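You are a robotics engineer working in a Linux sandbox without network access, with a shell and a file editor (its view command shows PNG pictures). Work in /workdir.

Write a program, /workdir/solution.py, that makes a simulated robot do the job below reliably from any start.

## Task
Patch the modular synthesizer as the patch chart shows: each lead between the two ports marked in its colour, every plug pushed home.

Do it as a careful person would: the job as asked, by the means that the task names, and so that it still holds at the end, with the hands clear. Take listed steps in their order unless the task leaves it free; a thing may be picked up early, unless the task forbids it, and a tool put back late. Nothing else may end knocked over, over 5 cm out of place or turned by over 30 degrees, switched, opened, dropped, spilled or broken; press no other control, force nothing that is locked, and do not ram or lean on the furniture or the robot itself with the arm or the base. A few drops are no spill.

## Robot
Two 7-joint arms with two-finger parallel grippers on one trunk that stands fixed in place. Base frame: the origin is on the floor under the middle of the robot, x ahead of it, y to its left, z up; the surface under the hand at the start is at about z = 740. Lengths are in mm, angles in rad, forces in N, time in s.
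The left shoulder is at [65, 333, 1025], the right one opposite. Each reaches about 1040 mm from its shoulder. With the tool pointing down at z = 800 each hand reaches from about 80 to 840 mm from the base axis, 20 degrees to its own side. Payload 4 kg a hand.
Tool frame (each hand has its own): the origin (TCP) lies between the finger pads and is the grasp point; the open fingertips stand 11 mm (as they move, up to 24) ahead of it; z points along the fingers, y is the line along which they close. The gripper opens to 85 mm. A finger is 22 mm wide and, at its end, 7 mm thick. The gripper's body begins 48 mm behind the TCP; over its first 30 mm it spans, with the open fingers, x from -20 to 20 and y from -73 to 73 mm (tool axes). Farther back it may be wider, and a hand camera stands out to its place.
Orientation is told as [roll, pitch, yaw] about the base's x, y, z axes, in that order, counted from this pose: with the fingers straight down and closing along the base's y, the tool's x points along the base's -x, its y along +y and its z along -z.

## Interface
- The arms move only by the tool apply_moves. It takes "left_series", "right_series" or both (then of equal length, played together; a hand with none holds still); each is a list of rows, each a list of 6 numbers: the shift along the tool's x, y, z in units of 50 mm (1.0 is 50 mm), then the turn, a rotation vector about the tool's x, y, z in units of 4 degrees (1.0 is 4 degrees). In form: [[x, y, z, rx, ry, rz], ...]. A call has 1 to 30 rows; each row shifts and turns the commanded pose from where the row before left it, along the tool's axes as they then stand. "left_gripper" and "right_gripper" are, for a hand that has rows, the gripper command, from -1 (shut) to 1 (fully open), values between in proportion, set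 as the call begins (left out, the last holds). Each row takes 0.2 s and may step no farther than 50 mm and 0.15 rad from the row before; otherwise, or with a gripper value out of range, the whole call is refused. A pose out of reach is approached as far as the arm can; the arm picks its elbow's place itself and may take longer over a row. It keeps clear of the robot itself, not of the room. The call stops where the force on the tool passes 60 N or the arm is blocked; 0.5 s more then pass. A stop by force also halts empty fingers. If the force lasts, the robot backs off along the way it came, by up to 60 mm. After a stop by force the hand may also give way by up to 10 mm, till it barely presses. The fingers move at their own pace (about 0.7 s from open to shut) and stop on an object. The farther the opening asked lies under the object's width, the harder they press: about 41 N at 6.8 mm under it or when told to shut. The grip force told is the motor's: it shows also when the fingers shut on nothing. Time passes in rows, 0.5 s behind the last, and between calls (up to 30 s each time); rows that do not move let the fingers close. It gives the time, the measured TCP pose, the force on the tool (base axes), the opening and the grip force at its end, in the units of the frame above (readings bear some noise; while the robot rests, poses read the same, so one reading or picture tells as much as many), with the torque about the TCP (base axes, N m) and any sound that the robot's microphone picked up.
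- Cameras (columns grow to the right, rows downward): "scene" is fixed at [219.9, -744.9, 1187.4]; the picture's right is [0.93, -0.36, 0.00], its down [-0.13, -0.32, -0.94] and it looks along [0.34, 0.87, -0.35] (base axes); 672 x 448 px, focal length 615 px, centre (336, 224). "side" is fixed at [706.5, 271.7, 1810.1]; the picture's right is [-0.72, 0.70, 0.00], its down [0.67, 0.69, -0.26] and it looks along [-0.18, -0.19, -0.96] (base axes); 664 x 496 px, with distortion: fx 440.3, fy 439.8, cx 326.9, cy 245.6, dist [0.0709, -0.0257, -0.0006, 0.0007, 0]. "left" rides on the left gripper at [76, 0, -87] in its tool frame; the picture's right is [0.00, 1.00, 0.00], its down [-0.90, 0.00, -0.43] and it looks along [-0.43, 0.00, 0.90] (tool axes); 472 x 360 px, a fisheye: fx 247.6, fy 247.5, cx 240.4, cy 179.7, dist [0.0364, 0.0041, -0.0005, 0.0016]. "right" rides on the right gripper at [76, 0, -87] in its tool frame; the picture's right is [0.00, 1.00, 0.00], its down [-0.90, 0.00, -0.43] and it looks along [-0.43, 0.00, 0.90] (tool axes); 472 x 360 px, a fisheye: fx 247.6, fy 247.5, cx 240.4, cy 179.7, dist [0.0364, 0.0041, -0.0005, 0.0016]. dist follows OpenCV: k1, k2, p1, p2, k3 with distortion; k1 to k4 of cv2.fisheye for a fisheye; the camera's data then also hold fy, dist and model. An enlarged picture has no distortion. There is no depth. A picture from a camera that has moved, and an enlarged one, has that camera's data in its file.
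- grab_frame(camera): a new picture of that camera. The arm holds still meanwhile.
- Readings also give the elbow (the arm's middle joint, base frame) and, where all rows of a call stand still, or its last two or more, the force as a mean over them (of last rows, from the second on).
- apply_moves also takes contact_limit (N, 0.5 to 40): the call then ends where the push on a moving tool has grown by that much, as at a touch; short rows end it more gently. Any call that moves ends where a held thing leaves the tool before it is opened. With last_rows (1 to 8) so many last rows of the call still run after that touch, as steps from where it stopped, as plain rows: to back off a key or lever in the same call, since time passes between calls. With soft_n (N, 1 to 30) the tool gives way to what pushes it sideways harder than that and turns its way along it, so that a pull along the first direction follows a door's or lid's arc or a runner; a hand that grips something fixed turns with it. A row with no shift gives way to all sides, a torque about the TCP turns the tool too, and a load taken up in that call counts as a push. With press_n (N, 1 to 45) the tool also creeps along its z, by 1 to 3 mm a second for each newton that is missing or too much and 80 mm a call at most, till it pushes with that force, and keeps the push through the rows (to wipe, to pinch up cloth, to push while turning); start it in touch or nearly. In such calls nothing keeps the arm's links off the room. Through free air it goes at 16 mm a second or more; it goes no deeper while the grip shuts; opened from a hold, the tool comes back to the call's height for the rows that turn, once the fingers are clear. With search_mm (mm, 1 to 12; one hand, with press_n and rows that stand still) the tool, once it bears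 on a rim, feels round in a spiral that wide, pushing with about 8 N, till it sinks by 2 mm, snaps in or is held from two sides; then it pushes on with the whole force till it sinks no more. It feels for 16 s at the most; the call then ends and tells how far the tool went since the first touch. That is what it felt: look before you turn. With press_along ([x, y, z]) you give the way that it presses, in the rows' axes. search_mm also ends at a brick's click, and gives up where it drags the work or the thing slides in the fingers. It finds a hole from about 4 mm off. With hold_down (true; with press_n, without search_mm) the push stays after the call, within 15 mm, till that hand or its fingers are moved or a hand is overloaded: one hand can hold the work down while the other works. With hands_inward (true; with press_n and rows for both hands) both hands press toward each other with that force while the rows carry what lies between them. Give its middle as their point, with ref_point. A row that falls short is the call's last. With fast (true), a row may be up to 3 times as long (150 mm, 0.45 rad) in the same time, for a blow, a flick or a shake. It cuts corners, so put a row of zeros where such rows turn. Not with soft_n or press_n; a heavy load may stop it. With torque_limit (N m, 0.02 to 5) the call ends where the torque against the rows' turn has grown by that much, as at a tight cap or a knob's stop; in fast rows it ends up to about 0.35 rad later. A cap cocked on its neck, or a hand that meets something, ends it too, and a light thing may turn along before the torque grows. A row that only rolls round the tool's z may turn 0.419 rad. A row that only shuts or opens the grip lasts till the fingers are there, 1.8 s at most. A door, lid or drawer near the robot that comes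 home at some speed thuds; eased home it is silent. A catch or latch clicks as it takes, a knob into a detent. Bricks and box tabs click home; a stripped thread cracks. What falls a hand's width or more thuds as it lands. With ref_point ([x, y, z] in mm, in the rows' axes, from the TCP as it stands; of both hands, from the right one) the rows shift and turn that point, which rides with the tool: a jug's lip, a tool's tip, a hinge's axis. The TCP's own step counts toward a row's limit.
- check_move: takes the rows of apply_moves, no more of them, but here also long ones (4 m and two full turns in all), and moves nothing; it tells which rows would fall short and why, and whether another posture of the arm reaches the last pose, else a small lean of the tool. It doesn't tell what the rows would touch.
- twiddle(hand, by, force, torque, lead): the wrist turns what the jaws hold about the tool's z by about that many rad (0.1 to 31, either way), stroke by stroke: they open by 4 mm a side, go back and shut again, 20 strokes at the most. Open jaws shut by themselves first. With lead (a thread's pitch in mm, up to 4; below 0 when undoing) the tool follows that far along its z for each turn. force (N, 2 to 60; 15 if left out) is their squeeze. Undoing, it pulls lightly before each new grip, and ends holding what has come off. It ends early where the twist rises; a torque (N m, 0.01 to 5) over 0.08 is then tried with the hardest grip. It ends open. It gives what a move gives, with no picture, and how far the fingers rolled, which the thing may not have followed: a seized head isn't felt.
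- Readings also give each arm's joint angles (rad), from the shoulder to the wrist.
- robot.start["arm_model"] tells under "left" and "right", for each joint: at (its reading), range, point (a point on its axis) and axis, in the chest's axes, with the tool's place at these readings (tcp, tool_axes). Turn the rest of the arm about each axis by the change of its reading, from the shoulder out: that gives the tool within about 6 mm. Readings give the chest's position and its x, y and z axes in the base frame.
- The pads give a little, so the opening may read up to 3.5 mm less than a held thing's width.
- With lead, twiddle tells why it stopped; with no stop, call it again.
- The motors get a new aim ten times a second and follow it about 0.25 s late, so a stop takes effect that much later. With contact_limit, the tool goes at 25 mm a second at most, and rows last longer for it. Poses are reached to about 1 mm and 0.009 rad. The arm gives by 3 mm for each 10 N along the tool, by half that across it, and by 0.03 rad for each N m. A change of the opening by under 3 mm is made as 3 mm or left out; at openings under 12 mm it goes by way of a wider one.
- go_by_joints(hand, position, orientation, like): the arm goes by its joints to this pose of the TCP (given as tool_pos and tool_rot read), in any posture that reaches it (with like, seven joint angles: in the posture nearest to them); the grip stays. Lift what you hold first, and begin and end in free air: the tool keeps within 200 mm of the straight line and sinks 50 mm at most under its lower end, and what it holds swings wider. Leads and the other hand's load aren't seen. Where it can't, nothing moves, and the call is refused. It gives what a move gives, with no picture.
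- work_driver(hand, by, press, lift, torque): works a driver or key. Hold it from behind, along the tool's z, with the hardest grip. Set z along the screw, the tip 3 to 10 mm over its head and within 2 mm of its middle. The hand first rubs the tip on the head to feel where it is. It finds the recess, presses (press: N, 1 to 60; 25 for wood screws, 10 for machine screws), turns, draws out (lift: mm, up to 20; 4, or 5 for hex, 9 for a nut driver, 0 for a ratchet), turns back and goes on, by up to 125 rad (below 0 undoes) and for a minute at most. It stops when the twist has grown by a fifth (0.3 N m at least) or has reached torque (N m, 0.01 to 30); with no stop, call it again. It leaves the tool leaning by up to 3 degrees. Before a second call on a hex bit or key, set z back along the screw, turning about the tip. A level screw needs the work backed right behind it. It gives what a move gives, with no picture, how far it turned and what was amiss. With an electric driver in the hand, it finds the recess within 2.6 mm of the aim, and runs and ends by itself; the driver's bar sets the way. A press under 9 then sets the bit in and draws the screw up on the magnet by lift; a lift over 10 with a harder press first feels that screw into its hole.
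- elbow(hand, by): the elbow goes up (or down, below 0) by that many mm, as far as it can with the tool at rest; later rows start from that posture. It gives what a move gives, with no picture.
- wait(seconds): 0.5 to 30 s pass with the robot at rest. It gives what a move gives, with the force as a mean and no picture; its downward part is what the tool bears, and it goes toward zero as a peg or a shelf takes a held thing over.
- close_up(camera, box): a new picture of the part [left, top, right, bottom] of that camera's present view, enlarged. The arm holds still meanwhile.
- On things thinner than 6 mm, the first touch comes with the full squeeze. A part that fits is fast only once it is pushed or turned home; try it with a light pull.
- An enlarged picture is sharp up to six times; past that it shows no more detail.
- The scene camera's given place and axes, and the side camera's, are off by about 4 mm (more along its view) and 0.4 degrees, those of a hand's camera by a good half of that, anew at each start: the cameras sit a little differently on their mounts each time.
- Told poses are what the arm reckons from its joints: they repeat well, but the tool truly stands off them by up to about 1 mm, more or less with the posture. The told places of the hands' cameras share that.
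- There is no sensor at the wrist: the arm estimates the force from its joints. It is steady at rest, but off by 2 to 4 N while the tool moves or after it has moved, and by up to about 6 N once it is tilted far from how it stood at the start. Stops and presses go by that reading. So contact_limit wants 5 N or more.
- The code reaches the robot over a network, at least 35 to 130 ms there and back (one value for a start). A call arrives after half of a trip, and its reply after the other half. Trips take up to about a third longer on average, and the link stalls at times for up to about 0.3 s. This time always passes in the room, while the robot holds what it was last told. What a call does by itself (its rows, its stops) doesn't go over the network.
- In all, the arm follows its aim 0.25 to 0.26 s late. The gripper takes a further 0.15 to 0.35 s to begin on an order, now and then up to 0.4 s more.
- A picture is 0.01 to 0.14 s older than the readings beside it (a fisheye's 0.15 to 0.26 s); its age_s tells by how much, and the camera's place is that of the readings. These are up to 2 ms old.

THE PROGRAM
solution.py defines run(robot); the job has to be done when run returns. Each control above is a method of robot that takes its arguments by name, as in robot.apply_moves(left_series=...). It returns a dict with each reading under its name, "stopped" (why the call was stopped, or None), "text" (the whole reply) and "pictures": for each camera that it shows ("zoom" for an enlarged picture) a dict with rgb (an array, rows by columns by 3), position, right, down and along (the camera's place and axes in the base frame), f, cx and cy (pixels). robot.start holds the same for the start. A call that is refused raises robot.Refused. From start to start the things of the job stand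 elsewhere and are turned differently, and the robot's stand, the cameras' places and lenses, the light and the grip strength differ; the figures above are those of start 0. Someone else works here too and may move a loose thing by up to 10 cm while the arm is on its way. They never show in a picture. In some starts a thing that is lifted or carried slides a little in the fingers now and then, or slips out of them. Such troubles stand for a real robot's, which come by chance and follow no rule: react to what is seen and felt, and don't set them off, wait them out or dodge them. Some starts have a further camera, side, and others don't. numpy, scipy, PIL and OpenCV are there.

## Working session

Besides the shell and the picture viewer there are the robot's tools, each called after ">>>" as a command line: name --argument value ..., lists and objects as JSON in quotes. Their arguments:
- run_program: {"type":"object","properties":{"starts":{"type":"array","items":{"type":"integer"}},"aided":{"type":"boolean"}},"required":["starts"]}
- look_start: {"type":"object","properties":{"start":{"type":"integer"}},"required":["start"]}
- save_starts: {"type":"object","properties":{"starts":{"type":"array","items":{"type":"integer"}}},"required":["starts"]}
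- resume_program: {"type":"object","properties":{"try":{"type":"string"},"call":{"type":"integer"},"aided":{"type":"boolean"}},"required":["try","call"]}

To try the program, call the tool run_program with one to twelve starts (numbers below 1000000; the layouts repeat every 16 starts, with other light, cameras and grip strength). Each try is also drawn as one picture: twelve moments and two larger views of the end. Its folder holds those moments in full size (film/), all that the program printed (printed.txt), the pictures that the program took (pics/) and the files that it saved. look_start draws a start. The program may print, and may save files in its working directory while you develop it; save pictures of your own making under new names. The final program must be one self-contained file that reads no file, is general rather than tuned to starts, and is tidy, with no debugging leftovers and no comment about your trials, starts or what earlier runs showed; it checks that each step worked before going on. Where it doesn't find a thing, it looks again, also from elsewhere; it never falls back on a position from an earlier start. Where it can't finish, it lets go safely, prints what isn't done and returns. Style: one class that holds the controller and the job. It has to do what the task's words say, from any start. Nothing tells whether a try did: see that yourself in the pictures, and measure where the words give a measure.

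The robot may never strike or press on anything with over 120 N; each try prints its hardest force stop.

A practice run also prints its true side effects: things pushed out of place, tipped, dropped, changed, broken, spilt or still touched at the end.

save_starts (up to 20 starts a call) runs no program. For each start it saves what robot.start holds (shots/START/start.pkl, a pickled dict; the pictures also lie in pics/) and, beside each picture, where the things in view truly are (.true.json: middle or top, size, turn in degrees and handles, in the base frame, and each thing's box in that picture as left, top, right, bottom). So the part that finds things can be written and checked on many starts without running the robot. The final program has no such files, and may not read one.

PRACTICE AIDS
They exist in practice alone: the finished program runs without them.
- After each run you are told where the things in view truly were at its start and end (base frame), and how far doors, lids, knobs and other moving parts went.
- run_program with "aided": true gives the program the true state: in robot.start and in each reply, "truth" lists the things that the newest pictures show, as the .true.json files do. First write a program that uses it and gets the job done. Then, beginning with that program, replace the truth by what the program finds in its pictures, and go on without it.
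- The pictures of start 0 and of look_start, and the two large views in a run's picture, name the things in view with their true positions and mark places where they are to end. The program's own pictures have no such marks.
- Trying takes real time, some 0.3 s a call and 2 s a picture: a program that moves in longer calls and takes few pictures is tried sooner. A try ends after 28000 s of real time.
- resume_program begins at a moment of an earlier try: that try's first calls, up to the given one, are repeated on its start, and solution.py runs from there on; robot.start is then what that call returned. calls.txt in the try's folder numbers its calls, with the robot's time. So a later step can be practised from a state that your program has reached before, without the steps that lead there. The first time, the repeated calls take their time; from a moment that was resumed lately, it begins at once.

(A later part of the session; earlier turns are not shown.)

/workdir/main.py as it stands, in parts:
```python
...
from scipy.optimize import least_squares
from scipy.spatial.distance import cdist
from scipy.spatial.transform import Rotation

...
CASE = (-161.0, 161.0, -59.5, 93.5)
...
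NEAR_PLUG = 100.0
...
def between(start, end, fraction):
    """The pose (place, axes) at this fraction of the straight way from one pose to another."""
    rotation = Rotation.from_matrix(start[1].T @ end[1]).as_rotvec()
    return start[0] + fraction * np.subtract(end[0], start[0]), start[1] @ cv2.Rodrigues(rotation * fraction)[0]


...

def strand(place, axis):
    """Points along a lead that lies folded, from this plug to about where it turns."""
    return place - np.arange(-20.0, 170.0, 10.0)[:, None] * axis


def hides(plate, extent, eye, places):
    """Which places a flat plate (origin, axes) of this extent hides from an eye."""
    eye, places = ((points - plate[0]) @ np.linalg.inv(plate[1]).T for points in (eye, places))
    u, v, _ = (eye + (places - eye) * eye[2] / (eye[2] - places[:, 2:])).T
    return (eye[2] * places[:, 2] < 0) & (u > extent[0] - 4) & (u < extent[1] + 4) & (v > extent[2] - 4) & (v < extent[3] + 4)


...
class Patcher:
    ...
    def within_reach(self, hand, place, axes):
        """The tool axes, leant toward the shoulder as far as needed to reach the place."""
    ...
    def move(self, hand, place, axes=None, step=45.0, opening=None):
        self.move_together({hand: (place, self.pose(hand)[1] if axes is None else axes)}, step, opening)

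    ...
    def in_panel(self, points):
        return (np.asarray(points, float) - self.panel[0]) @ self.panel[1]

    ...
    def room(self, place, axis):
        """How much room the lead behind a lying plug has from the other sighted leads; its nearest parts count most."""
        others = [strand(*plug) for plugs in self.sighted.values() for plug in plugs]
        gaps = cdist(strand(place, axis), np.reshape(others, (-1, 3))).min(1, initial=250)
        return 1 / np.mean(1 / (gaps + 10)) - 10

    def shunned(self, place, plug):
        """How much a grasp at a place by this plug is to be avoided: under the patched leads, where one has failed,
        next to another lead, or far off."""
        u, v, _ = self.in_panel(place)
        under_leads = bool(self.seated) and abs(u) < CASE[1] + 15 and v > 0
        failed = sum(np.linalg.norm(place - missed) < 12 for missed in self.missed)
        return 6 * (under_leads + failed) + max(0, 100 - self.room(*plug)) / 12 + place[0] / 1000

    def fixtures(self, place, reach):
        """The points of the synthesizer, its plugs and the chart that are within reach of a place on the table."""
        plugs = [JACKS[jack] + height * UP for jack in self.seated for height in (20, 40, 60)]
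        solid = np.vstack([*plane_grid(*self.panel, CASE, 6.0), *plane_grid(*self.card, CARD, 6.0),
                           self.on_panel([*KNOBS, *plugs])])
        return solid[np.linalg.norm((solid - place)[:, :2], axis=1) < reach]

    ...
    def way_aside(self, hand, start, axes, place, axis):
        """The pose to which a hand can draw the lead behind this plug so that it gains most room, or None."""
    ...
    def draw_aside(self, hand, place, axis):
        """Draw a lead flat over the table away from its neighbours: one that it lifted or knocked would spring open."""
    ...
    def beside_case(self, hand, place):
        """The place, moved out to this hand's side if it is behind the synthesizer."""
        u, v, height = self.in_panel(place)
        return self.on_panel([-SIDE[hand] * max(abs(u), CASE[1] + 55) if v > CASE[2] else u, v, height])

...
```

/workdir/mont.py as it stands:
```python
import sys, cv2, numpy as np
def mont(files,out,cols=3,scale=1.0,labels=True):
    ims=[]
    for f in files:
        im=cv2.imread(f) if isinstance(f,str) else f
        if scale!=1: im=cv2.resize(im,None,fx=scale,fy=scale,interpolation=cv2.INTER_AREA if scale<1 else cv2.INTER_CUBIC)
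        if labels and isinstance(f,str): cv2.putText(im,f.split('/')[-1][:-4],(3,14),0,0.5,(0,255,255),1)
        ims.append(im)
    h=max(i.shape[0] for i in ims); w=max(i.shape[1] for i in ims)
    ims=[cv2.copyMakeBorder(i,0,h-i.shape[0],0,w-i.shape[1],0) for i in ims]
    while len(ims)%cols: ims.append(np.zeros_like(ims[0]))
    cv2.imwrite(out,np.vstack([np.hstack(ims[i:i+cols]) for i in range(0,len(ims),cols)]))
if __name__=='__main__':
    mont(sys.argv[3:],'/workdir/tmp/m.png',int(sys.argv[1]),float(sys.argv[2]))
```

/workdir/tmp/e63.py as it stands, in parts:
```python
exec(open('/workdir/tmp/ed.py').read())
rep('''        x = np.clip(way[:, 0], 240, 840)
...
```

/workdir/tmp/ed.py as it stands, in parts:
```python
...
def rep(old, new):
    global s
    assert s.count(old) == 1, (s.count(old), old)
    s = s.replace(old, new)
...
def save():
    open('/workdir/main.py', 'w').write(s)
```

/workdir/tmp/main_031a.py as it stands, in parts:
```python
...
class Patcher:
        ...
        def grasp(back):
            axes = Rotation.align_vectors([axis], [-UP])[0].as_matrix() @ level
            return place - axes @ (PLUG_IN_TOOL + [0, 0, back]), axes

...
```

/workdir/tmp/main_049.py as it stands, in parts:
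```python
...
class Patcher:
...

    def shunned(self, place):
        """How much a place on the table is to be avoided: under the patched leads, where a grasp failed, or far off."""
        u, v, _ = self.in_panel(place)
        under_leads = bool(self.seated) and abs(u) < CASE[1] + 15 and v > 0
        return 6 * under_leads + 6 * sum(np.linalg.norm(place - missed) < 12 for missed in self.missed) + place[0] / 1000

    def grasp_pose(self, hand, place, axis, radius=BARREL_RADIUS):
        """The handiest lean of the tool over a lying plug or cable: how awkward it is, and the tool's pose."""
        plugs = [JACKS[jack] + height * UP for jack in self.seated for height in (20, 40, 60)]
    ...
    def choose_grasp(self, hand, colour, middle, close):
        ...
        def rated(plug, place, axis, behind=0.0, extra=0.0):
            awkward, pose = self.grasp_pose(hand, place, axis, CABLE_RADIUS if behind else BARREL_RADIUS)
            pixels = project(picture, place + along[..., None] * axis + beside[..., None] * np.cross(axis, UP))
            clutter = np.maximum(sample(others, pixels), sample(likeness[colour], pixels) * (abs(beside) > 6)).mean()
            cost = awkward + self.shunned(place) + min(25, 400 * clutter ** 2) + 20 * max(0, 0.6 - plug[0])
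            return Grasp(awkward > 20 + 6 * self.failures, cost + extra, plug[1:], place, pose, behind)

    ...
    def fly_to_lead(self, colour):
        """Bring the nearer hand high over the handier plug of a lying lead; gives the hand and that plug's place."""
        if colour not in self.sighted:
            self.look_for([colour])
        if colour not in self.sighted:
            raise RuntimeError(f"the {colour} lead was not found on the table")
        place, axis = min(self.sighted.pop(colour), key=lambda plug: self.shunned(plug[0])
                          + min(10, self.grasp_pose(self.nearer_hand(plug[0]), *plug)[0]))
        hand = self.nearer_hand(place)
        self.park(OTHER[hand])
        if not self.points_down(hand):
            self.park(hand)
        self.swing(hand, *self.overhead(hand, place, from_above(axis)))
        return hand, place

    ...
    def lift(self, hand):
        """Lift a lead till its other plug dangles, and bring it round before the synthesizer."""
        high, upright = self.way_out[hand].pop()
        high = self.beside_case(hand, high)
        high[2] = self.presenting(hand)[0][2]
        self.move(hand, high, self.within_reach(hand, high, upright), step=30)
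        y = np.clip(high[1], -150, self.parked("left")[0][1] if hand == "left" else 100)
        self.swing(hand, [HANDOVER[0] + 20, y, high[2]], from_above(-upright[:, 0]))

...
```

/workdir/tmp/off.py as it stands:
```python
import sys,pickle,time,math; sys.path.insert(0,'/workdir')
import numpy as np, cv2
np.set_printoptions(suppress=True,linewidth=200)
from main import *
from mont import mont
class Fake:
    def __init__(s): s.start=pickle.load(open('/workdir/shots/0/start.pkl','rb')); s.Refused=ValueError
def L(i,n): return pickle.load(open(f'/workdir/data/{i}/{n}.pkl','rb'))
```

```bash
cd /workdir && sed -n 800,1160p main.py
```

```text
        def wanted():
            return [colour for colour in colours if len(self.sighted.get(colour, [])) < (2 if self.failures > 1 else 1)]

        x, y, _ = self.panel[0]
        left = self.wall - WRIST_ROOM - 35
        lookouts = [("left", x - 20, left, -90), ("right", x - 20, y - 265, 90), ("left", 400, 130, -90),
                    ("right", 400, -120, 90), ("left", x + 80, left - 15, 90), ("right", x + 60, y - 280, -90),
                    ("left", 420, left - 15, 90), ("right", 400, 0, -90), ("left", 300, left, -90),
                    ("right", 400, -480, 90)]
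        for hand in SIDE:
            self.park(hand)
        for number, (hand, x, y, azimuth) in enumerate(lookouts):
            self.park(OTHER[hand])
            place = np.array([x, y, 1020.0])
            self.swing(hand, place, self.within_reach(hand, place, pointing(azimuth, 90)))
            picture = self.look(hand)
            if number == 0:
                self.find_wall(picture)
            for colour in wanted():
                for _, place, _ in self.lying_plugs(picture, colour, self.pose(hand)[0], 290, 0.45):
                    if all(np.linalg.norm(place - known) > 20 for known, _ in self.sighted.get(colour, [])):
                        close_up = self.zoom(hand, around(place, [80, 80, 0]))
                        for _, *plug in self.lying_plugs(close_up, colour, place, 60, 0.62 - 0.02 * self.failures):
                            self.sighted.setdefault(colour, []).append(plug)
            if not wanted():
                return

    # -------------------------------------------------------------- planning

    def at_jack(self, jack, azimuth, back=0.0, up=0.0):
        """The tool's pose with its plug home in a jack, or this far behind and above that."""
        bearing = self.panel_yaw() + azimuth
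        axes = pointing(bearing, SLOPE)
        return self.on_panel(JACKS[jack]) + (SEATED + up) * UP - back * heading(bearing) - axes @ PLUG_IN_TOOL, axes

    @staticmethod
    @functools.lru_cache(maxsize=None)
    def crowding(jack, azimuth, other):
        """How much a hand that comes to a jack from this side meets the plug in another one, or the knobs."""
        axes, heights = pointing(90 + azimuth, SLOPE), np.arange(10.0, 130.0, 10.0)
        points, weights = (KNOBS, 1.0) if other is None else (JACKS[other] + heights[:, None] * UP, (30 / (heights + 10)) ** 2)
        way = [JACKS[jack] + (SEATED + up) * UP - back * heading(90 + azimuth) for back, up in ((0, 0), (0, 22), (30, 40), (70, 75))]
        gaps = np.min([gripper_gap((points - plug) @ axes + PLUG_IN_TOOL) for plug in way], axis=0)
        return float(np.sum(weights * np.maximum(0, 14 - gaps) ** 2))

    def approaches(self, hand, jack, leading):
        """The sides from which a hand may come to a jack, each with how awkward it is for the arm."""
        costs = {}
        for inward in range(-15, 41, 5) if leading else range(-40, 101, 5):
            azimuth = -SIDE[hand] * inward
            wrist = self.wrist_offset(hand, *self.at_jack(jack, azimuth))
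            costs[azimuth] = (0.02 * (inward - 10) ** 2 + 3 * max(0, WRIST_NEAR + 10 - np.linalg.norm(wrist)) ** 2
                              + max(0, np.linalg.norm(wrist) - WRIST_FAR) ** 2
                              + max(0, (wrist + self.shoulder(hand))[1] + WRIST_ROOM - self.wall) ** 2)
        return costs

    def best_approach(self, costs, jack, taken):
        """The least cost of coming to a jack past the plugs in the taken ones, and the side for it."""
        return min((cost + sum(self.crowding(jack, azimuth, other) for other in [None, *taken]), azimuth)
                   for azimuth, cost in costs.items())

    def plan_order(self, chart):
        """The order of the leads in which the seated plugs are least in the way of the later ones."""
        sides = {jack: self.approaches(hand, jack, hand == "left")
                 for pair in chart.values() for hand, jack in zip(SIDE, pair)}

        @functools.lru_cache(maxsize=None)
        def rest(done):
            taken, plans = [jack for colour in done for jack in chart[colour]], []
            for colour in sorted(set(chart) - done):
                first, second = chart[colour]
                cost, order = rest(done | {colour})
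                plans.append((cost + self.best_approach(sides[first], first, taken)[0]
                              + self.best_approach(sides[second], second, taken + [first])[0], [colour] + order))
            return min(plans, default=(0.0, []))

        return rest(frozenset())[1]

    # ---------------------------------------------------------- taking a lead

    def nearer_hand(self, place):
        return "left" if place[1] > min(self.panel[0][1], 100) else "right"

    def room(self, place, axis):
        """How much room the lead behind a lying plug has from the other sighted leads; its nearest parts count most."""
        others = [strand(*plug) for plugs in self.sighted.values() for plug in plugs]
        gaps = cdist(strand(place, axis), np.reshape(others, (-1, 3))).min(1, initial=250)
        return 1 / np.mean(1 / (gaps + 10)) - 10

    def shunned(self, place, plug):
        """How much a grasp at a place by this plug is to be avoided: under the patched leads, where one has failed,
        next to another lead, or far off."""
        u, v, _ = self.in_panel(place)
        under_leads = bool(self.seated) and abs(u) < CASE[1] + 15 and v > 0
        failed = sum(np.linalg.norm(place - missed) < 12 for missed in self.missed)
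        return 6 * (under_leads + failed) + max(0, 100 - self.room(*plug)) / 12 + place[0] / 1000

    def fixtures(self, place, reach):
        """The points of the synthesizer, its plugs and the chart that are within reach of a place on the table."""
        plugs = [JACKS[jack] + height * UP for jack in self.seated for height in (20, 40, 60)]
        solid = np.vstack([*plane_grid(*self.panel, CASE, 6.0), *plane_grid(*self.card, CARD, 6.0),
                           self.on_panel([*KNOBS, *plugs])])
        return solid[np.linalg.norm((solid - place)[:, :2], axis=1) < reach]

    def clearance(self, solid, tool, axes):
        """How far the gripper at this pose stays from these points and from the wall."""
        leftmost = max((GRIPPER_CORNERS @ axes[1]).max(), 0.7 * WRIST_ROOM - WRIST_BACK * axes[1, 2])
        return min(gripper_gap((solid - tool) @ axes).min(initial=99), self.wall - tool[1] - leftmost)

    def grasp_pose(self, hand, place, axis, radius=BARREL_RADIUS):
        """The handiest lean of the tool over a lying plug or cable: how awkward it is, and the tool's pose."""
        solid = self.fixtures(place, 220)
        leans = []
        for pitch, roll in itertools.product(range(-24, 25, 8), range(-20, 21, 2)):
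            axes = turn(np.cross(axis, UP), pitch) @ turn(axis, roll) @ from_above(axis)
            tool = place - (26 - radius) * axes[:, 2]
            raised_finger = (2 + 12 / radius) * abs(math.sin(math.radians(roll)))
            reach = np.linalg.norm(self.wrist_offset(hand, tool, axes))
            stretch = max(0, reach - WRIST_FAR, WRIST_NEAR - reach)
            leans.append((25 * (1 + axes[2, 2]) + 15 * max(0, raised_finger - 0.5) ** 2 + stretch ** 2 / 8, tool, axes))
        best = math.inf, None
        for cost, tool, axes in sorted(leans, key=lambda lean: lean[0]):
            if cost < best[0]:
                cost += max(0, 14 - self.clearance(solid, tool, axes)) ** 2 / 8
                best = min(best, (cost, (tool, axes)), key=lambda option: option[0])
        return best

    def choose_grasp(self, hand, colour, middle, close):
        """Look at a lying lead, from high up or close by, and choose how to take it: by a plug if that is handy,
        else by the cable, as near to a plug as may be."""
        reach = 20 if close else 100
        picture = self.zoom(hand, around(middle, [reach + 45, reach + 45, 0]))
        plugs = self.lying_plugs(picture, colour, middle, reach, 0.52 if close else 0.45)
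        if not plugs:
            raise RuntimeError(f"the {colour} lead is no longer where it was")
        likeness = {each: self.colour_map(picture, each, middle) for each in [*HUES, "black"]}
        others = np.max([image for each, image in likeness.items() if each != colour], axis=0)
        along, beside = np.meshgrid(np.arange(-13, 14, 2.0), np.r_[-19:-4:2.0, 5:20:2.0])

        def rated(plug, place, axis, behind=0.0, extra=0.0):
            awkward, pose = self.grasp_pose(hand, place, axis, CABLE_RADIUS if behind else BARREL_RADIUS)
            pixels = project(picture, place + along[..., None] * axis + beside[..., None] * np.cross(axis, UP))
            clutter = np.maximum(sample(others, pixels), sample(likeness[colour], pixels) * (abs(beside) > 6)).mean()
            cost = awkward + self.shunned(place, plug[1:]) + min(25, 400 * clutter ** 2) + 20 * max(0, 0.6 - plug[0])
            return Grasp(awkward > 20 + 6 * self.failures, cost + extra, plug[1:], place, pose, behind)

        grasps = [rated(plug, *plug[1:]) for plug in plugs]
        for plug in [] if close else plugs:
            way, scores = self.trace_cable(picture, likeness[colour], *plug[1:], 40)
            for k in (3, 5, 7, 10, *range(14, 37, 2)):
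                behind = 30.0 + 5 * k
                extra = np.interp(behind, [55, NEAR_PLUG + 10], [12, 35])
                in_sight = scores[k - 2:k + 3].min() > 0.45 and scores[:k].mean() > 0.35
                if in_sight and all(grasp.barred or grasp.cost > extra for grasp in grasps):
                    place = way[k - 1:k + 2].mean(0) + (CABLE_RADIUS - BARREL_RADIUS) * UP
                    grasps += [rated(plug, place, sign * unit(way[k - 3] - way[k + 3]), behind, extra)
                               for sign in ((1,) if behind <= NEAR_PLUG else (1, -1))]
        return min(grasps, key=lambda grasp: grasp[:2])

    def overhead(self, hand, place, axes):
        """A pose high over a place on the table, turned as these axes are."""
        high = np.array([min(place[0], 860.0), min(place[1], self.wall - WRIST_ROOM - 30), 1030.0])
        return high, self.within_reach(hand, high, from_above(-axes[:, 0]))

    def fly_to_lead(self, colour):
        """Bring the nearer hand high over the handier plug of a lying lead; gives the hand and that plug's place."""
        if colour not in self.sighted:
            self.look_for([colour])
        if colour not in self.sighted:
            raise RuntimeError(f"the {colour} lead was not found on the table")
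        place, axis = min(self.sighted.pop(colour), key=lambda plug: self.shunned(plug[0], plug)
                          + 5 * math.log1p(self.grasp_pose(self.nearer_hand(plug[0]), *plug)[0] / 3))
        hand = self.nearer_hand(place)
        self.park(OTHER[hand])
        if not self.points_down(hand):
            self.park(hand)
        self.swing(hand, *self.overhead(hand, place, from_above(axis)))
        return hand, place

    def take_from_wall(self, hand, colour, place, axis):
        """Draw the cable behind a plug away from the wall, with shut fingers that go down where it leaves them room.
        It would spring back, so the outer finger stays down behind it while the inner one steps over it."""
        high = np.array([np.clip(place[0] - 80 * axis[0], 320, 750), self.wall - WRIST_ROOM - 35, 1020.0])
        self.swing(hand, high, self.within_reach(hand, high, pointing(-90, 90)))
        picture = self.zoom(hand, around(place - 80 * axis, [110, 70, 0]))
        way, scores = self.trace_cable(picture, self.colour_map(picture, colour, place), place, axis, 30)
        gaps = minimum_filter1d(np.clip(self.wall - way[:, 1], 0, 20) * (scores > 0.1), 5)
        x = np.clip(way[:, 0], 290, 810)
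        k = np.argmax(gaps - abs(x - way[:, 0]) - abs(np.arange(len(way)) - 7) / 3)
        start, inward, ahead = np.array([x[k], self.wall - 40, self.table + 50]), heading(-90), np.sign(place[0] - way[-1, 0])
        slant = np.array([-0.35 * ahead, -1, 0])
        upright = self.within_reach(hand, start + 100 * slant, from_above([ahead, 0, 0]))
        upright = turn([0, 1, 0], max(0, 390 - x[k]) / 5) @ upright
        axes = turn([1, 0, 0], 35) @ upright
        self.way_out[hand] = [self.overhead(hand, start, upright)]
        self.swing(hand, *self.way_out[hand][0])
        self.move(hand, start + 30 * inward + 60 * UP, axes, opening=0)
        self.way_out[hand].append((start + 100 * slant + 40 * UP, upright))
        for aside in (0, 20, -20):
            self.move(hand, start + [ahead * aside, 0, 0], axes, step=15)
            self.feel(hand, -inward, 35)
            self.move(hand, self.pose(hand)[0] + 2 * inward, axes)
            if self.touch_down(hand, 1.5) < 2.5:
                break
        self.move(hand, self.pose(hand)[0] + 45 * slant, axes, step=6)
        self.move(hand, self.pose(hand)[0] + 42 * slant, upright, step=6)
        self.move(hand, self.pose(hand)[0] - 1.5 * UP, upright, opening=42)
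        self.grip(hand, 42)
        lever = -22 * upright[:, 2] + 28 * inward
        pivot = self.pose(hand)[0] - lever
        for along, tilt in ((0, 8), (35, 11), (35, 0)):
            rocked = turn([1, 0, 0], -tilt)
            self.move(hand, pivot + along * slant + rocked @ lever, rocked @ upright, step=8)
        self.take(hand, "across", f"the {colour} lead by the wall", 30.0 + 5 * k)

    def take_lying(self, hand, colour, grasp):
        """Go down on a lying lead and take it."""
        tool, axes = grasp.pose
        self.way_out[hand] = [self.overhead(hand, tool, axes)]
        if apart(self.pose(hand), self.way_out[hand][0])[1] > 10:
            self.swing(hand, *self.way_out[hand][0])
        hover = tool - 100 * axes[:, 2]
        hover[1] = min(hover[1], tool[1])
        self.move(hand, hover, self.within_reach(hand, hover, axes), opening=18)
        if not grasp.behind:
            grasp = self.choose_grasp(hand, colour, grasp.place, close=True)
            if max(apart((tool, axes), grasp.pose)) > 40:
                raise RuntimeError(f"the {colour} lead does not lie still")
            tool, axes = grasp.pose
        self.way_out[hand].append((tool + 60 * UP, axes))
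        self.move(hand, tool + 50 * UP, axes, step=25)
        if self.touch_down(hand, 0.2 if grasp.behind else max(0.5, 2.2 - 12 * math.hypot(*axes[:2, 2]))) > 6:
            raise RuntimeError(f"the fingers came down on something beside the {colour} lead")
        self.take(hand, "across", f"the {colour} lead on the table", grasp.behind)

    def pick_up(self, colour):
        """Take a lying lead at or near a plug and lift it, or else drag it to where that can be done."""
        hand, place = self.fly_to_lead(colour)
        grasp = self.choose_grasp(hand, colour, place, close=False)
        self.missed.append(grasp.place)
        if not grasp.barred:
            self.take_lying(hand, colour, grasp)
        elif grasp.place[1] > self.wall - 70:
            self.take_from_wall(hand, colour, *grasp.plug)
        else:
            self.missed.append(place)
            raise RuntimeError(f"the {colour} lead lay out of the fingers' reach")
        self.missed.clear()
        if not grasp.barred and grasp.behind <= NEAR_PLUG:
            self.draw_aside(hand, *grasp.plug)
        self.move(hand, *self.way_out[hand].pop(), step=12)
        if self.behind[hand] <= NEAR_PLUG:
            self.lift(hand)
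        else:
            self.drag(hand)

    def way_aside(self, hand, start, axes, place, axis):
        """The pose to which a hand can draw the lead behind this plug so that it gains most room, or None."""
        solid, room = self.fixtures(start, 400), self.room(place, axis)
        least = min(30, self.clearance(solid, start, axes) - 3)
        most, best = 20, None
        for angle in range(-105, 106, 15) if room < 90 else []:
            for length in range(20, 241, 20):
                shift = length * turn(UP, angle) @ axis
                tool, leant = start + shift, self.within_reach(hand, start + shift, axes)
                gain = self.room(place + shift, axis) - room
                handy = tool[0] > HANDOVER[0] - 20 and leant[2, 2] < -0.9
                if gain < -3 or not handy or self.clearance(solid, tool, leant) < least:
                    break
                if gain - length / 4 > most:
                    most, best = gain - length / 4, (tool, leant)
        return best

    def draw_aside(self, hand, place, axis):
        """Draw a lead flat over the table away from its neighbours: one that it lifted or knocked would spring open."""
        start, axes = self.pose(hand)
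        aside = self.way_aside(hand, start + 15 * UP, axes, place, axis)
        if aside:
            self.move(hand, start + 15 * UP, axes, step=8)
            self.way_out[hand].pop()
            self.move(hand, *aside, step=10)
            self.way_out[hand] = [self.overhead(hand, *aside), (aside[0] + 45 * UP, aside[1])]

    def beside_case(self, hand, place):
        """The place, moved out to this hand's side if it is behind the synthesizer."""
        u, v, height = self.in_panel(place)
        return self.on_panel([-SIDE[hand] * max(abs(u), CASE[1] + 55) if v > CASE[2] else u, v, height])

    def drag(self, hand):
        """Drag a lead to the free table beside the synthesizer, and let go of it there."""
        place, axes = self.pose(hand)
        free = np.r_[self.panel[0][:2] + [-150, 250 * SIDE[hand]], place[2]]
        upright = from_above(-axes[:, 0])
        self.move(hand, self.beside_case(hand, place), axes, step=15)
        self.move(hand, free, upright, step=15)
        self.way_out[hand] = [self.overhead(hand, free, upright)]
        self.touch_down(hand, 2.0)
        self.grip(hand, 21)

    def lift(self, hand):
        """Lift a lead till its other plug dangles, and bring it round before the synthesizer."""
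        high, upright = self.way_out[hand].pop()
        high = self.beside_case(hand, high)
        high[2] = self.presenting(hand)[0][2]
        self.move(hand, high, self.within_reach(hand, high, upright), step=15)
        y = np.clip(high[1], -150, self.parked("left")[0][1] if hand == "left" else 100)
        self.swing(hand, [HANDOVER[0] + 20, y, high[2]], from_above(-upright[:, 0]))

    def lay_down(self, hand, colour):
        """Lay the lead that dangles from a hand out on the free table, and let go of it."""
        side, down = SIDE[hand], pointing(-90 * SIDE[hand], 90)
        leads = [place[0] for plugs in self.sighted.values() for place, _ in plugs if abs(place[1]) < 260]
        x = np.clip(min(leads, default=math.inf) - 50, HANDOVER[0] - 20, min(self.panel[0][0] - 140, HANDOVER[0] + 80))
        self.park(OTHER[hand])
        self.present(hand)
        self.glide({hand: ([x, -60 * side, self.table + 350], down)})
        self.glide({hand: ([x, 140 * side, self.table + 70], down)})
        self.way_out[hand] = [([x, 140 * side, 1030.0], down)]
        self.touch_down(hand, 2.0)
        self.grip(hand, 21)
        self.sighted[colour] = [(np.array([x, -50 * side, self.table + BARREL_RADIUS]), heading(-90 * side))]
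        self.back_out(hand)

    def presenting(self, hand):
        """The pose in which a hand lets the other plug of its lead dangle at the handover place."""
        if self.hold[hand] != "across":
            return HANDOVER + [0, 58 * SIDE[hand], 210], pointing(-90 * SIDE[hand], SLOPE)
        aside, height = (30, 330 - self.behind[hand]) if self.behind[hand] else (85, 300)
        return HANDOVER + [0, aside * SIDE[hand], height], pointing(-90 * SIDE[hand], 90)

    def present(self, hand):
        """Bring the lead that dangles from a hand to the handover place."""
        if self.hold[hand] != "across":
            self.glide({hand: self.presenting(hand)})
        elif not self.is_at(hand, *self.presenting(hand)):
            self.swing(hand, *self.presenting(hand))

    def shake_off(self, hand):
        """Turn a hand's camera underneath for a moment, so that a lead that is caught on it slides off."""
        inward, place = -90 * SIDE[hand], HANDOVER + [0, 40 * SIDE[hand], 300]
        for azimuth, slope in ((inward, 90), (-inward, 90), (-inward, 155), (-inward, 90), (inward, 90)):
            self.swing(hand, place, pointing(azimuth, slope), same_wrist=True)

    def dangling_plug(self, hand, colour):
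        """Look at the dangling plug from two sides; gives its place, its axis and the views."""
        side = SIDE[hand]
        level = pointing(-90 * side, SLOPE)
        for distance, reach, leans in ((90, 45, (14, 31)), (140, 90, (14, 31, 50, 70))):
            views = []
            for aside in (-0.5, 0.5):
                self.move(hand, HANDOVER + [aside * distance, side * (distance + 13), 5], level, opening=40)
                picture = self.zoom(hand, around(HANDOVER, [reach, reach * 0.4, reach]))
                views.append((picture, self.colour_map(picture, colour, HANDOVER)))
            span = np.arange(-reach, reach, 2.5)
            places = HANDOVER + np.stack(np.meshgrid(span, span, span), -1).reshape(-1, 3)
            axes = [-UP] + [pointing(azimuth, 90 - lean)[:, 2] for lean in leans
                            for azimuth in range(0, 360, 45 if lean < 45 else 30)]
            for score, place, axis in self.best_plugs(views, places, axes, np.ones(3), 1):
                if axis[2] < -0.1 and score > (0.55 if axis[2] < -0.75 else 0.72):
                    return place, axis, views
        raise RuntimeError(f"no {colour} plug was seen dangling")
```

```bash
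cd /workdir && sed -n 1160,1493p main.py
```

```text
        raise RuntimeError(f"no {colour} plug was seen dangling")

    def dangling_grasp(self, hand, place, axis):
        """The handiest side from which to take a plug that dangles aslant: how awkward it is, and the tool's axes."""
        facing = Rotation.align_vectors([axis], [-UP])[0].as_matrix() @ pointing(-90 * SIDE[hand], SLOPE)
        cable = place - 45 * axis + np.outer(np.arange(10, 200, 10), UP)
        holder, sides = self.pose(OTHER[hand]), []
        for spin in range(-90, 91, 15):
            axes = turn(axis, spin) @ facing
            tools = place - (PLUG_IN_TOOL + np.outer([0, 60], UP)) @ axes.T
            wrists, body = self.wrist_offset(hand, tools, axes), tools[0] + GRIPPER_CORNERS @ axes.T
            _, v, height = self.in_panel(body).T
            angles, (low, high) = self.posture(hand, tools[0], axes, True), np.transpose(self.arms[hand]["range"])
            lacking = max(0, 20 * (abs(angles - self.state[hand + "_joint angles"]).max() - 1.5),
                          300 * np.maximum(low - angles, angles - high).max() + 20,
                          WRIST_NEAR - np.linalg.norm(wrists, axis=1).min(),
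                          self.table + 110 - (wrists + self.shoulder(hand))[:, 2].min(),
                          np.max(np.where(v > CASE[2] - 10, 90, 25 - PANEL_HEIGHT) - height),
                          30 - gripper_gap((body - holder[0]) @ holder[1]).min(),
                          12 - gripper_gap((cable - tools[0]) @ axes).min())
            sides.append((abs(spin - (0, 0, 45, -45)[self.failures % 4]) / 15 + lacking, axes))
        return min(sides, key=lambda option: option[0])

    def take_dangling(self, hand, colour):
        """Take the plug that dangles from the other hand, so that it stands tip down in the fingers."""
        side, holder = SIDE[hand], OTHER[hand]
        level = pointing(-90 * side, SLOPE)
        if self.pose(hand)[0][2] > HANDOVER[2] + 80 or not self.faces_inward(hand):
            self.park(hand)
            self.present(holder)
            self.swing(hand, HANDOVER + [0, 145 * side, 70], level)
        if self.failures == 2:
            self.shake_off(holder)
        self.present(holder)
        place, axis, views = self.dangling_plug(hand, colour)
        awkward, axes = self.dangling_grasp(hand, place, axis)
        if awkward > 20 + 6 * self.failures:
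            raise RuntimeError(f"the {colour} plug hangs out of the fingers' reach")
        self.glide({hand: (place - axes @ (PLUG_IN_TOOL + 40 * UP), axes)})
        picture = self.zoom(hand, around(place, [25, 15, 35]))
        views.append((picture, self.colour_map(picture, colour, place)))
        score, place, truer = self.refine_plug(views, place, axis, np.ones(3))
        if score < 0.55:
            raise RuntimeError(f"the {colour} plug does not hang still")
        axes = Rotation.align_vectors([truer], [axis])[0].as_matrix() @ axes
        self.way_out[hand] = [(place - axes @ (PLUG_IN_TOOL + 60 * UP), axes)]
        self.move(hand, place - axes @ PLUG_IN_TOOL, axes, step=12)
        self.take(hand, "upright", f"the dangling {colour} plug")
        self.way_out[hand].clear()
        self.glide({hand: (HANDOVER + [0, 55 * side, 40], level)})

    def faces_inward(self, hand):
        """Whether a hand stands as for a handover, and not as for the panel."""
        return self.pose(hand)[1][:, 1] @ pointing(-90 * SIDE[hand], 0)[:, 1] > 0.9 and self.pose(hand)[0][0] < 460

    @staticmethod
    def gathered():
        """The poses of both hands between the handover place and the panel."""
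        return {hand: (HANDOVER + [50, 75 * side, 90], pointing(-55 * side, SLOPE)) for hand, side in SIDE.items()}

    def let_dangle(self, hand):
        """Lower this hand's end of the lead under the other hand and let it go, to take its plug anew."""
        side, holder = SIDE[hand], OTHER[hand]
        place, axes = self.presenting(holder)
        if not self.faces_inward(holder):
            self.glide(self.gathered())
        self.move_together({holder: (place - 70 * UP, axes),
                            hand: (HANDOVER + [0, 125 * side, 150], pointing(-90 * side, 50))}, step=30)
        self.move_together({holder: (place, axes),
                            hand: (HANDOVER + [0, 28 * side, 16 + self.behind[hand]], pointing(-90 * side, 28))}, step=30)
        self.grip(hand, 40)
        self.move(hand, HANDOVER + [0, 105 * side, 25], pointing(-90 * side, SLOPE), step=25)
        self.call("wait", seconds=1.5)

    # -------------------------------------------------------------- plugging

    def register(self, hand, jack):
        """Measure the panel anew with this hand's camera, which also shows whether it has been moved."""
        near = np.array([place for place in JACKS.values() if abs(place[0] - JACKS[jack][0]) < 150])
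        picture = self.zoom(hand, self.on_panel(np.vstack([near + [-22, -18, 0], near + [22, 25, 0]])))
        panel = self.match_panel(picture, self.panel, 14)
        if not panel:
            rough = self.spot_panel(self.look(hand))
            panel = rough and self.match_panel(self.zoom(hand, self.on_panel(self.corners(FIELD), rough)), rough, 14)
        if not panel:
            return None
        shift = np.linalg.norm(self.on_panel(JACKS[jack], panel) - self.on_panel(JACKS[jack]))
        self.panel = panel
        return shift

    def line_up(self, hand, jack):
        """Bring a hand before a jack, with the other one beside it if it holds the other plug; gives the side."""
        side, other = SIDE[hand], OTHER[hand]
        leading = bool(self.hold[other])
        if not leading:
            self.park(other)
        elif self.faces_inward(hand) and self.faces_inward(other):
            self.move_together(self.gathered(), step=30)
        for higher in (0, 0, 35, 70, 0):
            azimuth = self.best_approach(self.approaches(hand, jack, leading), jack, set(self.seated) - {jack})[1]
            targets = {hand: self.at_jack(jack, azimuth, 70, 75 + higher)}
            if leading:
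                bearing = self.panel_yaw() + azimuth
                targets[other] = (targets[hand][0] + 165 * heading(bearing - 72 * side),
                                  pointing(bearing + 35 * side, SLOPE))
            if self.points_down(hand):
                self.glide({hand: self.wayside(hand, targets[hand][0])})
            self.glide(targets)
            shift = self.register(hand, jack)
            if shift is not None and shift < 12:
                self.glide({hand: self.at_jack(jack, azimuth, 30, 40)})
                self.way_out[hand] = [self.at_jack(jack, azimuth, 30, 40)]
                return azimuth
        raise RuntimeError("the panel could not be made out")

    def held_ahead(self, hand, colour):
        """How far the held plug stands ahead of its usual place, from the rim of its barrel against the light panel."""
        place, axes = self.pose(hand)
        ahead, rim = unit(axes[:, 2] * [1, 1, 0]), place + axes @ (0.4 * PLUG_IN_TOOL + 0.6 * PIN_IN_TOOL)
        offsets, bearings = np.arange(-12, 12.1, 0.25), np.radians(np.linspace(-45, 45, 10))
        arc = rim + BARREL_RADIUS * (np.outer(np.sin(bearings), axes[:, 1]) - np.outer(np.cos(bearings), ahead))
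        picture = self.zoom(hand, around(rim, 25))
        likeness = self.colour_map(picture, colour, rim)
        paleness = np.log(cv2.GaussianBlur(picture["rgb"].astype(np.float32), (0, 0), 1.2).min(2) + 20)

        def on_arc(image, farther):
            return sample(image, project(picture, arc + (offsets[:, None, None] + farther) * ahead))

        scores = (np.median(on_arc(paleness, -0.7) - on_arc(paleness, 0.7), axis=1)
                  * np.minimum(1, 2 * on_arc(likeness, 7).mean(1)) * (1 - on_arc(likeness, -2).mean(1)))
        return offsets[scores.argmax()] if scores.max() > 0.35 else 0.0

    def press(self, hand, rows, force, **options):
        """Push the held plug down while the rows run; tells whether it snapped home."""
        down = self.pose(hand)[1].T @ -UP
        return "snap" in self.call("apply_moves", **{hand + "_series": rows}, press_n=force, press_along=down.tolist(),
                                   **options)["text"]

    def release(self, hand):
        """Push a seated plug down once more, and let go while still bearing on it, so that it is not drawn up."""
        down = self.pose(hand)[1].T @ -UP
        for force in (24, 10):
            shift = GIVE * down * (force - self.state[hand + "_wrist_force"][2])
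            self.play({hand: [[*(shift / 200), 0, 0, 0]] * 4})
        self.grip(hand, 20)

    def rock(self, hand, angle, force):
        """Push a plug that binds in its jack while rocking it about its pin; tells whether it snapped home."""
        phase = np.linspace(0, 2 * math.pi, 25)[:, None]
        level = np.cross([0, 1, 0], unit(PIN_IN_TOOL - PLUG_IN_TOOL))
        turns = np.diff(angle * (np.sin(phase) * [0, 1, 0] + 0.4 * np.sin(2 * phase) * level), axis=0) / 4
        rows = np.pad(turns, ((3, 2), (3, 0))).tolist()
        return self.press(hand, rows, force, ref_point=PIN_IN_TOOL.tolist())

    def seat(self, hand, jack, colour, azimuth):
        """Feel the held plug into its jack and push it home, leant a little against the way that the wrist gives."""
        self.move(hand, *self.at_jack(jack, azimuth, 0, 40), step=15)
        ahead = self.held_ahead(hand, colour)
        place, axes = self.at_jack(jack, azimuth, ahead, PIN + 8)
        leant = turn(np.cross(UP, axes[:, 2]), 1.5) @ axes
        self.way_out[hand].append((place + 6 * UP, axes))
        self.move(hand, place + (axes - leant) @ PIN_IN_TOOL, leant, step=15)
        if self.press(hand, [[0.0] * 6] * 5, 30, search_mm=8 if self.failures else 5):
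            return True
        in_jack = self.pose(hand)[0][2] < place[2] - PIN
        return in_jack and (self.rock(hand, 4, 22) or self.rock(hand, 8, 30))

    def standing(self, picture, jack, colour):
        """How well a plug of this colour fits a picture if it stands in this jack, how far it is short of home,
        and how much of its colour shows there."""
        rises = np.arange(-3.0, PIN, 0.5)
        places = self.on_panel(JACKS[jack] + (SEATED + rises[:, None]) * UP)
        likeness = self.colour_map(picture, colour, places[0])
        scores = self.plug_scores([(picture, likeness)], places, np.tile(-UP, (len(rises), 1)))
        return scores.max(), rises[scores.argmax()], sample(likeness, project(picture, places - 6 * UP)).mean()

    def judge(self, jack, fits):
        """Note a plug that is out of its jack or short of home, by how it fits several pictures."""
        scores, rises, colours = np.array(fits).T
        if scores.max() < 0.3 and np.median(colours) < 0.36:
            del self.seated[jack]
        elif scores.max() > 0.55 and rises[scores > 0.45].min() > 4:
            self.proud[jack] = rises[scores.argmax()]

    def plug_in(self, hand, jack, colour):
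        """Push the plug that a hand holds upright home in a jack, let go, and see that it stands there."""
        azimuth = self.line_up(hand, jack)
        if not self.seat(hand, jack, colour, azimuth):
            if self.failures:
                self.hold[hand] = "askew"
            raise RuntimeError(f"the {colour} plug did not go home")
        self.way_out[hand].pop()
        self.release(hand)
        self.seated[jack] = colour
        # If the plug slid up in the fingers, they may have met the panel before it was home: take it anew and push.
        if self.pose(hand)[0][2] < self.at_jack(jack, azimuth)[0][2] - 3.5:
            for up in (16, 1):
                self.move(hand, *self.at_jack(jack, azimuth, 0, up), step=8)
            self.take(hand, "upright", f"the {colour} plug in the jack")
            self.release(hand)
        self.back_out(hand)
        fits = []
        for back, up in ((70, 75), (45, 110), (90, 50)):
            self.glide({hand: self.at_jack(jack, azimuth, back, up)})
            fits.append(self.standing(self.zoom(hand, around(self.on_panel(JACKS[jack] + 20 * UP), [30, 30, 25])), jack, colour))
            if fits[-1][0] > 0.4 and fits[-1][1] < 3:
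                return
        self.judge(jack, fits)
        if jack not in self.seated or jack in self.proud:
            raise RuntimeError(f"the {colour} plug does not stand home in its jack")

    def unplug(self, jack):
        """Take a plug out of its jack with a free hand."""
        taken = set(self.seated) - {jack}
        hand = min((each for each in SIDE if not self.hold[each]),
                   key=lambda each: self.best_approach(self.approaches(each, jack, False), jack, taken)[0])
        azimuth = self.line_up(hand, jack)
        self.grip(hand, 24)
        self.move(hand, *self.at_jack(jack, azimuth, 0, self.proud.pop(jack, 0.0)), step=10)
        self.take(hand, "upright", f"the {self.seated[jack]} plug in the jack")
        del self.seated[jack]
        self.move(hand, *self.at_jack(jack, azimuth, 0, PIN + 10), step=5)
        self.back_out(hand)

    def inspect(self):
        """Look over the patched panel from several sides, and judge every plug."""
        fits = {jack: [] for jack in self.seated}
        for hand in SIDE:
            self.park(hand)
        for hand, x, y, azimuth, slope in (("right", -140, -120, 42, 46), ("right", -70, -180, 70, 46),
                                           ("left", -130, 110, -42, 48), ("left", -70, 130, -65, 58)):
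            self.park(OTHER[hand])
            self.glide({hand: (self.panel[0] + [x, y, 170], pointing(azimuth, slope))})
            picture = self.zoom(hand, self.on_panel(np.vstack([self.corners(FIELD), self.corners(FIELD) + 30 * UP])))
            self.panel = self.match_panel(picture, self.panel, 14) or self.panel
            for jack, colour in self.seated.items():
                fits[jack].append(self.standing(picture, jack, colour))
        for jack in fits:
            self.judge(jack, fits[jack])

    # ------------------------------------------------------------------- job

    def is_patched(self, pair):
        return all(jack in self.seated and jack not in self.proud for jack in pair)

    def next_step(self, colour, pair):
        """Do what the state of this lead calls for."""
        for hand in SIDE:
            self.back_out(hand)
        if self.state["left_elbow"][1] > self.wall - 130:
            self.swing("left", *self.pose("left"), same_wrist=True)
        holding = [hand for hand in SIDE if self.hold[hand]]
        unready = [hand for hold in ("across", "askew") for hand in holding if self.hold[hand] == hold]
        jacks = [jack for jack in pair if jack not in self.seated]
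        proud = [jack for jack in pair if jack in self.proud]
        if proud:
            self.unplug(proud[0])
        elif len(holding) == len(jacks) and not unready:
            self.plug_in(holding[0], jacks[0], colour)
        elif len(jacks) == 1:
            self.unplug(*set(pair) - set(jacks))
        elif len(holding) == 2:
            self.let_dangle(unready[0])
        elif holding and self.failures < 4:
            self.take_dangling(OTHER[holding[0]], colour)
        elif holding:
            self.lay_down(holding[0], colour)
        else:
            self.pick_up(colour)

    def let_go(self, colour, pair):
        """Set down whatever the hands hold of a lead that could not be patched."""
        for hand in SIDE:
            self.back_out(hand)
        if all(self.hold.values()):
            self.let_dangle("left")
        for hand in [hand for hand in SIDE if self.hold[hand]]:
            seated = [jack for jack in pair if jack in self.seated]
            if seated:
                front = self.on_panel([JACKS[seated[0]][0] - 40 * SIDE[hand], CASE[2] - 50, 0])
                self.glide({hand: (front + 70 * UP, self.pose(hand)[1])})
                self.way_out[hand] = [self.pose(hand)]
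                self.move(hand, front, step=15)
                self.grip(hand, 30)
            else:
                self.lay_down(hand, colour)

    def attempt(self, step, *arguments):
        """Do a step; tells whether it went through, and prints why not."""
        try:
            step(*arguments)
        except (RuntimeError, self.robot.Refused) as trouble:
            print(f"Trouble: {trouble}.")
            return False
        return True

    def patch(self, colour, pair):
        """Put one lead between its two jacks, trying again after each step that goes wrong."""
        self.failures = 0
        for _ in range(32):
            if self.is_patched(pair) or self.failures > 5:
                break
            self.failures = 0 if self.attempt(self.next_step, colour, pair) else self.failures + 1
        if not any(self.attempt(self.let_go, colour, pair) for _ in range(2)):
            for hand in SIDE:
                self.attempt(self.grip, hand, 30)

    def survey(self):
        """Find the panel, read the chart and sight the leads."""
        self.find_panel()
        self.chart = self.read_chart()
        self.look_for(list(self.chart))

    def work(self):
        self.attempt(self.unfold)
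        any(self.attempt(self.survey) for _ in range(3))
        if not self.chart:
            print("Not done: no lead is patched.")
            return
        order = undone = self.plan_order(self.chart)
        for _ in range(3):
            for colour in undone:
                self.patch(colour, self.chart[colour])
            self.attempt(self.inspect)
            undone = [colour for colour in order if not self.is_patched(self.chart[colour])]
            if not undone:
                break
        for hand in SIDE:
            self.attempt(self.park, hand)
        print(f"Not done, these leads are not patched: {', '.join(undone)}." if undone else "All leads are patched.")


def run(robot):
    Patcher(robot).work()
```

```bash
cd /workdir && cp main.py tmp/main_062.py && cat > tmp/e64.py <<'EOF'
exec(open('/workdir/tmp/ed.py').read())
rep("from scipy.spatial.distance import cdist\n", "")
between("def strand(place, axis):", "def hides(plate", "")
between("    def room(self, place, axis):", "    def fixtures(self", '''    def shunned(self, place):
        """How much a place on the table is to be avoided: under the patched leads, where a grasp failed, or far off."""
        u, v, _ = self.in_panel(place)
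        under_leads = bool(self.seated) and abs(u) < CASE[1] + 15 and v > 0
        failed = sum(np.linalg.norm(place - missed) < 12 for missed in self.missed)
        return 6 * (under_leads + failed) + place[0] / 1000

''')
rep("self.shunned(place, plug[1:])", "self.shunned(place)")
rep("self.shunned(plug[0], plug)", "self.shunned(plug[0])")
rep('''        if not grasp.barred and grasp.behind <= NEAR_PLUG:
            self.draw_aside(hand, *grasp.plug)
''', "")
between("    def way_aside(self", "    def beside_case(self", "")
rep("self.move(hand, high, self.within_reach(hand, high, upright), step=15)", "self.move(hand, high, self.within_reach(hand, high, upright), step=30)")
rep('''        if colour not in self.sighted:
            raise RuntimeError(f"the {colour} lead was not found on the table")''', '''        if colour not in self.sighted:
            self.failures += 1
            raise RuntimeError(f"the {colour} lead was not found on the table")''')
rep("x = np.clip(way[:, 0], 290, 810)", "x = np.clip(way[:, 0], 290, 785)")
save()
EOF
cat tmp/ed.py; python3 tmp/e64.py && python3 -m py_compile main.py && diff tmp/main_049.py main.py; grep -n "shunned" tmp/dry.py
```

```text
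s = open('/workdir/main.py').read()
def rep(old, new):
    global s
    assert s.count(old) == 1, (s.count(old), old)
    s = s.replace(old, new)
def between(start, end, new):
    global s
    assert s.count(start) == 1, (s.count(start), start)
    i = s.index(start); j = s.index(end, i)
    s = s[:i] + new + s[j:]
def save():
    open('/workdir/main.py', 'w').write(s)
707c707
<         in_view = ((places - eye) @ (picture["down"] - 0.15 * picture["along"]) < 0) & (places[:, 1] < self.wall)
---
>         in_view = ((places - eye) @ (picture["down"] - 0.09 * picture["along"]) < 0) & (places[:, 1] < self.wall)
801c801,802
<                     ("left", 420, left - 15, 90), ("right", 400, 0, -90)]
---
>                     ("left", 420, left - 15, 90), ("right", 400, 0, -90), ("left", 300, left, -90),
>                     ("right", 400, -480, 90)]
880c881,882
<         return 6 * under_leads + 6 * sum(np.linalg.norm(place - missed) < 12 for missed in self.missed) + place[0] / 1000
---
>         failed = sum(np.linalg.norm(place - missed) < 12 for missed in self.missed)
>         return 6 * (under_leads + failed) + place[0] / 1000
882,883c884,885
<     def grasp_pose(self, hand, place, axis, radius=BARREL_RADIUS):
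<         """The handiest lean of the tool over a lying plug or cable: how awkward it is, and the tool's pose."""
---
>     def fixtures(self, place, reach):
>         """The points of the synthesizer, its plugs and the chart that are within reach of a place on the table."""
887c889,898
<         solid = solid[np.linalg.norm((solid - place)[:, :2], axis=1) < 220]
---
>         return solid[np.linalg.norm((solid - place)[:, :2], axis=1) < reach]
> 
>     def clearance(self, solid, tool, axes):
>         """How far the gripper at this pose stays from these points and from the wall."""
>         leftmost = max((GRIPPER_CORNERS @ axes[1]).max(), 0.7 * WRIST_ROOM - WRIST_BACK * axes[1, 2])
>         return min(gripper_gap((solid - tool) @ axes).min(initial=99), self.wall - tool[1] - leftmost)
> 
>     def grasp_pose(self, hand, place, axis, radius=BARREL_RADIUS):
>         """The handiest lean of the tool over a lying plug or cable: how awkward it is, and the tool's pose."""
>         solid = self.fixtures(place, 220)
899,901c910,911
<                 leftmost = max((GRIPPER_CORNERS @ axes[1]).max(), 0.7 * WRIST_ROOM - WRIST_BACK * axes[1, 2])
<                 gap = min(gripper_gap((solid - tool) @ axes).min(initial=99), self.wall - tool[1] - leftmost)
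<                 best = min(best, (cost + max(0, 14 - gap) ** 2 / 8, (tool, axes)), key=lambda option: option[0])
---
>                 cost += max(0, 14 - self.clearance(solid, tool, axes)) ** 2 / 8
>                 best = min(best, (cost, (tool, axes)), key=lambda option: option[0])
945a956
>             self.failures += 1
948c959
<                           + min(10, self.grasp_pose(self.nearer_hand(plug[0]), *plug)[0]))
---
>                           + 5 * math.log1p(self.grasp_pose(self.nearer_hand(plug[0]), *plug)[0] / 3))
957,959c968,970
<         """Draw the cable behind a plug away from the wall, with shut fingers that go down where it leaves them room,
<         and take it before it springs back."""
<         high = np.array([np.clip(place[0] - 80 * axis[0], 400, 750), self.wall - WRIST_ROOM - 35, 1020.0])
---
>         """Draw the cable behind a plug away from the wall, with shut fingers that go down where it leaves them room.
>         It would spring back, so the outer finger stays down behind it while the inner one steps over it."""
>         high = np.array([np.clip(place[0] - 80 * axis[0], 320, 750), self.wall - WRIST_ROOM - 35, 1020.0])
963,965c974,976
<         room = minimum_filter1d(np.clip(self.wall - way[:, 1], 0, 20) * (scores > 0.1), 5)
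<         x = np.clip(way[:, 0], 400, 840)
<         k = np.argmax(room - abs(x - way[:, 0]) - abs(np.arange(len(way)) - 5) / 3)
---
>         gaps = minimum_filter1d(np.clip(self.wall - way[:, 1], 0, 20) * (scores > 0.1), 5)
>         x = np.clip(way[:, 0], 290, 785)
>         k = np.argmax(gaps - abs(x - way[:, 0]) - abs(np.arange(len(way)) - 7) / 3)
967c978,980
<         upright = self.within_reach(hand, start + 60 * inward, from_above([ahead, 0, 0]))
---
>         slant = np.array([-0.35 * ahead, -1, 0])
>         upright = self.within_reach(hand, start + 100 * slant, from_above([ahead, 0, 0]))
>         upright = turn([0, 1, 0], max(0, 390 - x[k]) / 5) @ upright
972c985
<         self.way_out[hand].append((start + 80 * inward + 40 * UP, upright))
---
>         self.way_out[hand].append((start + 100 * slant + 40 * UP, upright))
979,980c992,993
<         self.move(hand, self.pose(hand)[0] + 45 * inward, axes, step=6)
<         self.move(hand, self.pose(hand)[0] + 20 * inward, upright, step=6)
---
>         self.move(hand, self.pose(hand)[0] + 45 * slant, axes, step=6)
>         self.move(hand, self.pose(hand)[0] + 42 * slant, upright, step=6)
983,984c996,1000
<         hop = np.array([14 * UP, 28 * inward, -14 * UP])
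<         self.play({hand: np.pad(hop @ upright / 50, ((0, 0), (0, 3))).tolist()})
---
>         lever = -22 * upright[:, 2] + 28 * inward
>         pivot = self.pose(hand)[0] - lever
>         for along, tilt in ((0, 8), (35, 11), (35, 0)):
>             rocked = turn([1, 0, 0], -tilt)
>             self.move(hand, pivot + along * slant + rocked @ lever, rocked @ upright, step=8)
1016a1033
>             self.missed.append(place)
92:                G.append(Grasp(a>20+4*s.failures,a+s.shunned(place,(plug,axis))+(12+max(0,slack-55)/2.5)*(slack>0)+s.bias.setdefault((colour,slack),random.random()*BIAS),(plug,axis),place,pose,slack))
```

```bash
cd /workdir && ls runs/062_start10022 runs/062_start10030 | head -40; ls runs/062_start10022 | grep -i "p056"; ls runs/062_start10030 | grep -i "p055"; cat view.py
```

```text
runs/062_start10022:
calls.txt
film
film.png
log.txt
map.npy
p0003.pkl
p0005.pkl
p0009.pkl
p0011.pkl
p0012.pkl
p0015.pkl
p0016.pkl
p0018.pkl
p0019.pkl
p0024.pkl
p0025.pkl
p0026.pkl
p0027.pkl
p0028.pkl
p0031.pkl
p0032.pkl
p0033.pkl
p0034.pkl
p0037.pkl
p0039.pkl
p0055.pkl
p0057.pkl
p0059.pkl
p0069.pkl
p0071.pkl
p0073.pkl
p0086.pkl
p0089.pkl
p0098.pkl
p0104.pkl
p0107.pkl
p0116.pkl
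p0122.pkl
p0124.pkl
p0566.pkl
p0558.pkl
import sys,pickle,cv2,numpy as np,glob
from mont import mont
def load(run,n):
    o=pickle.load(open(f'/workdir/runs/{run}/p{int(n):04d}.pkl','rb')); o['pic']['rgb']=cv2.imdecode(o['pic']['rgb'],1); return o
if __name__=='__main__':
    ims=[]
    for a in sys.argv[3:]:
        run,ns=a.split(':')
        for n in ns.split(','):
            im=load(run,n)['pic']['rgb'][:,:,::-1].copy(); cv2.putText(im,f'{run[-7:]} {n}',(3,14),0,0.5,(0,255,255),1); ims.append(im)
    mont(ims,'/workdir/tmp/m.png',int(sys.argv[1]),float(sys.argv[2]))
```

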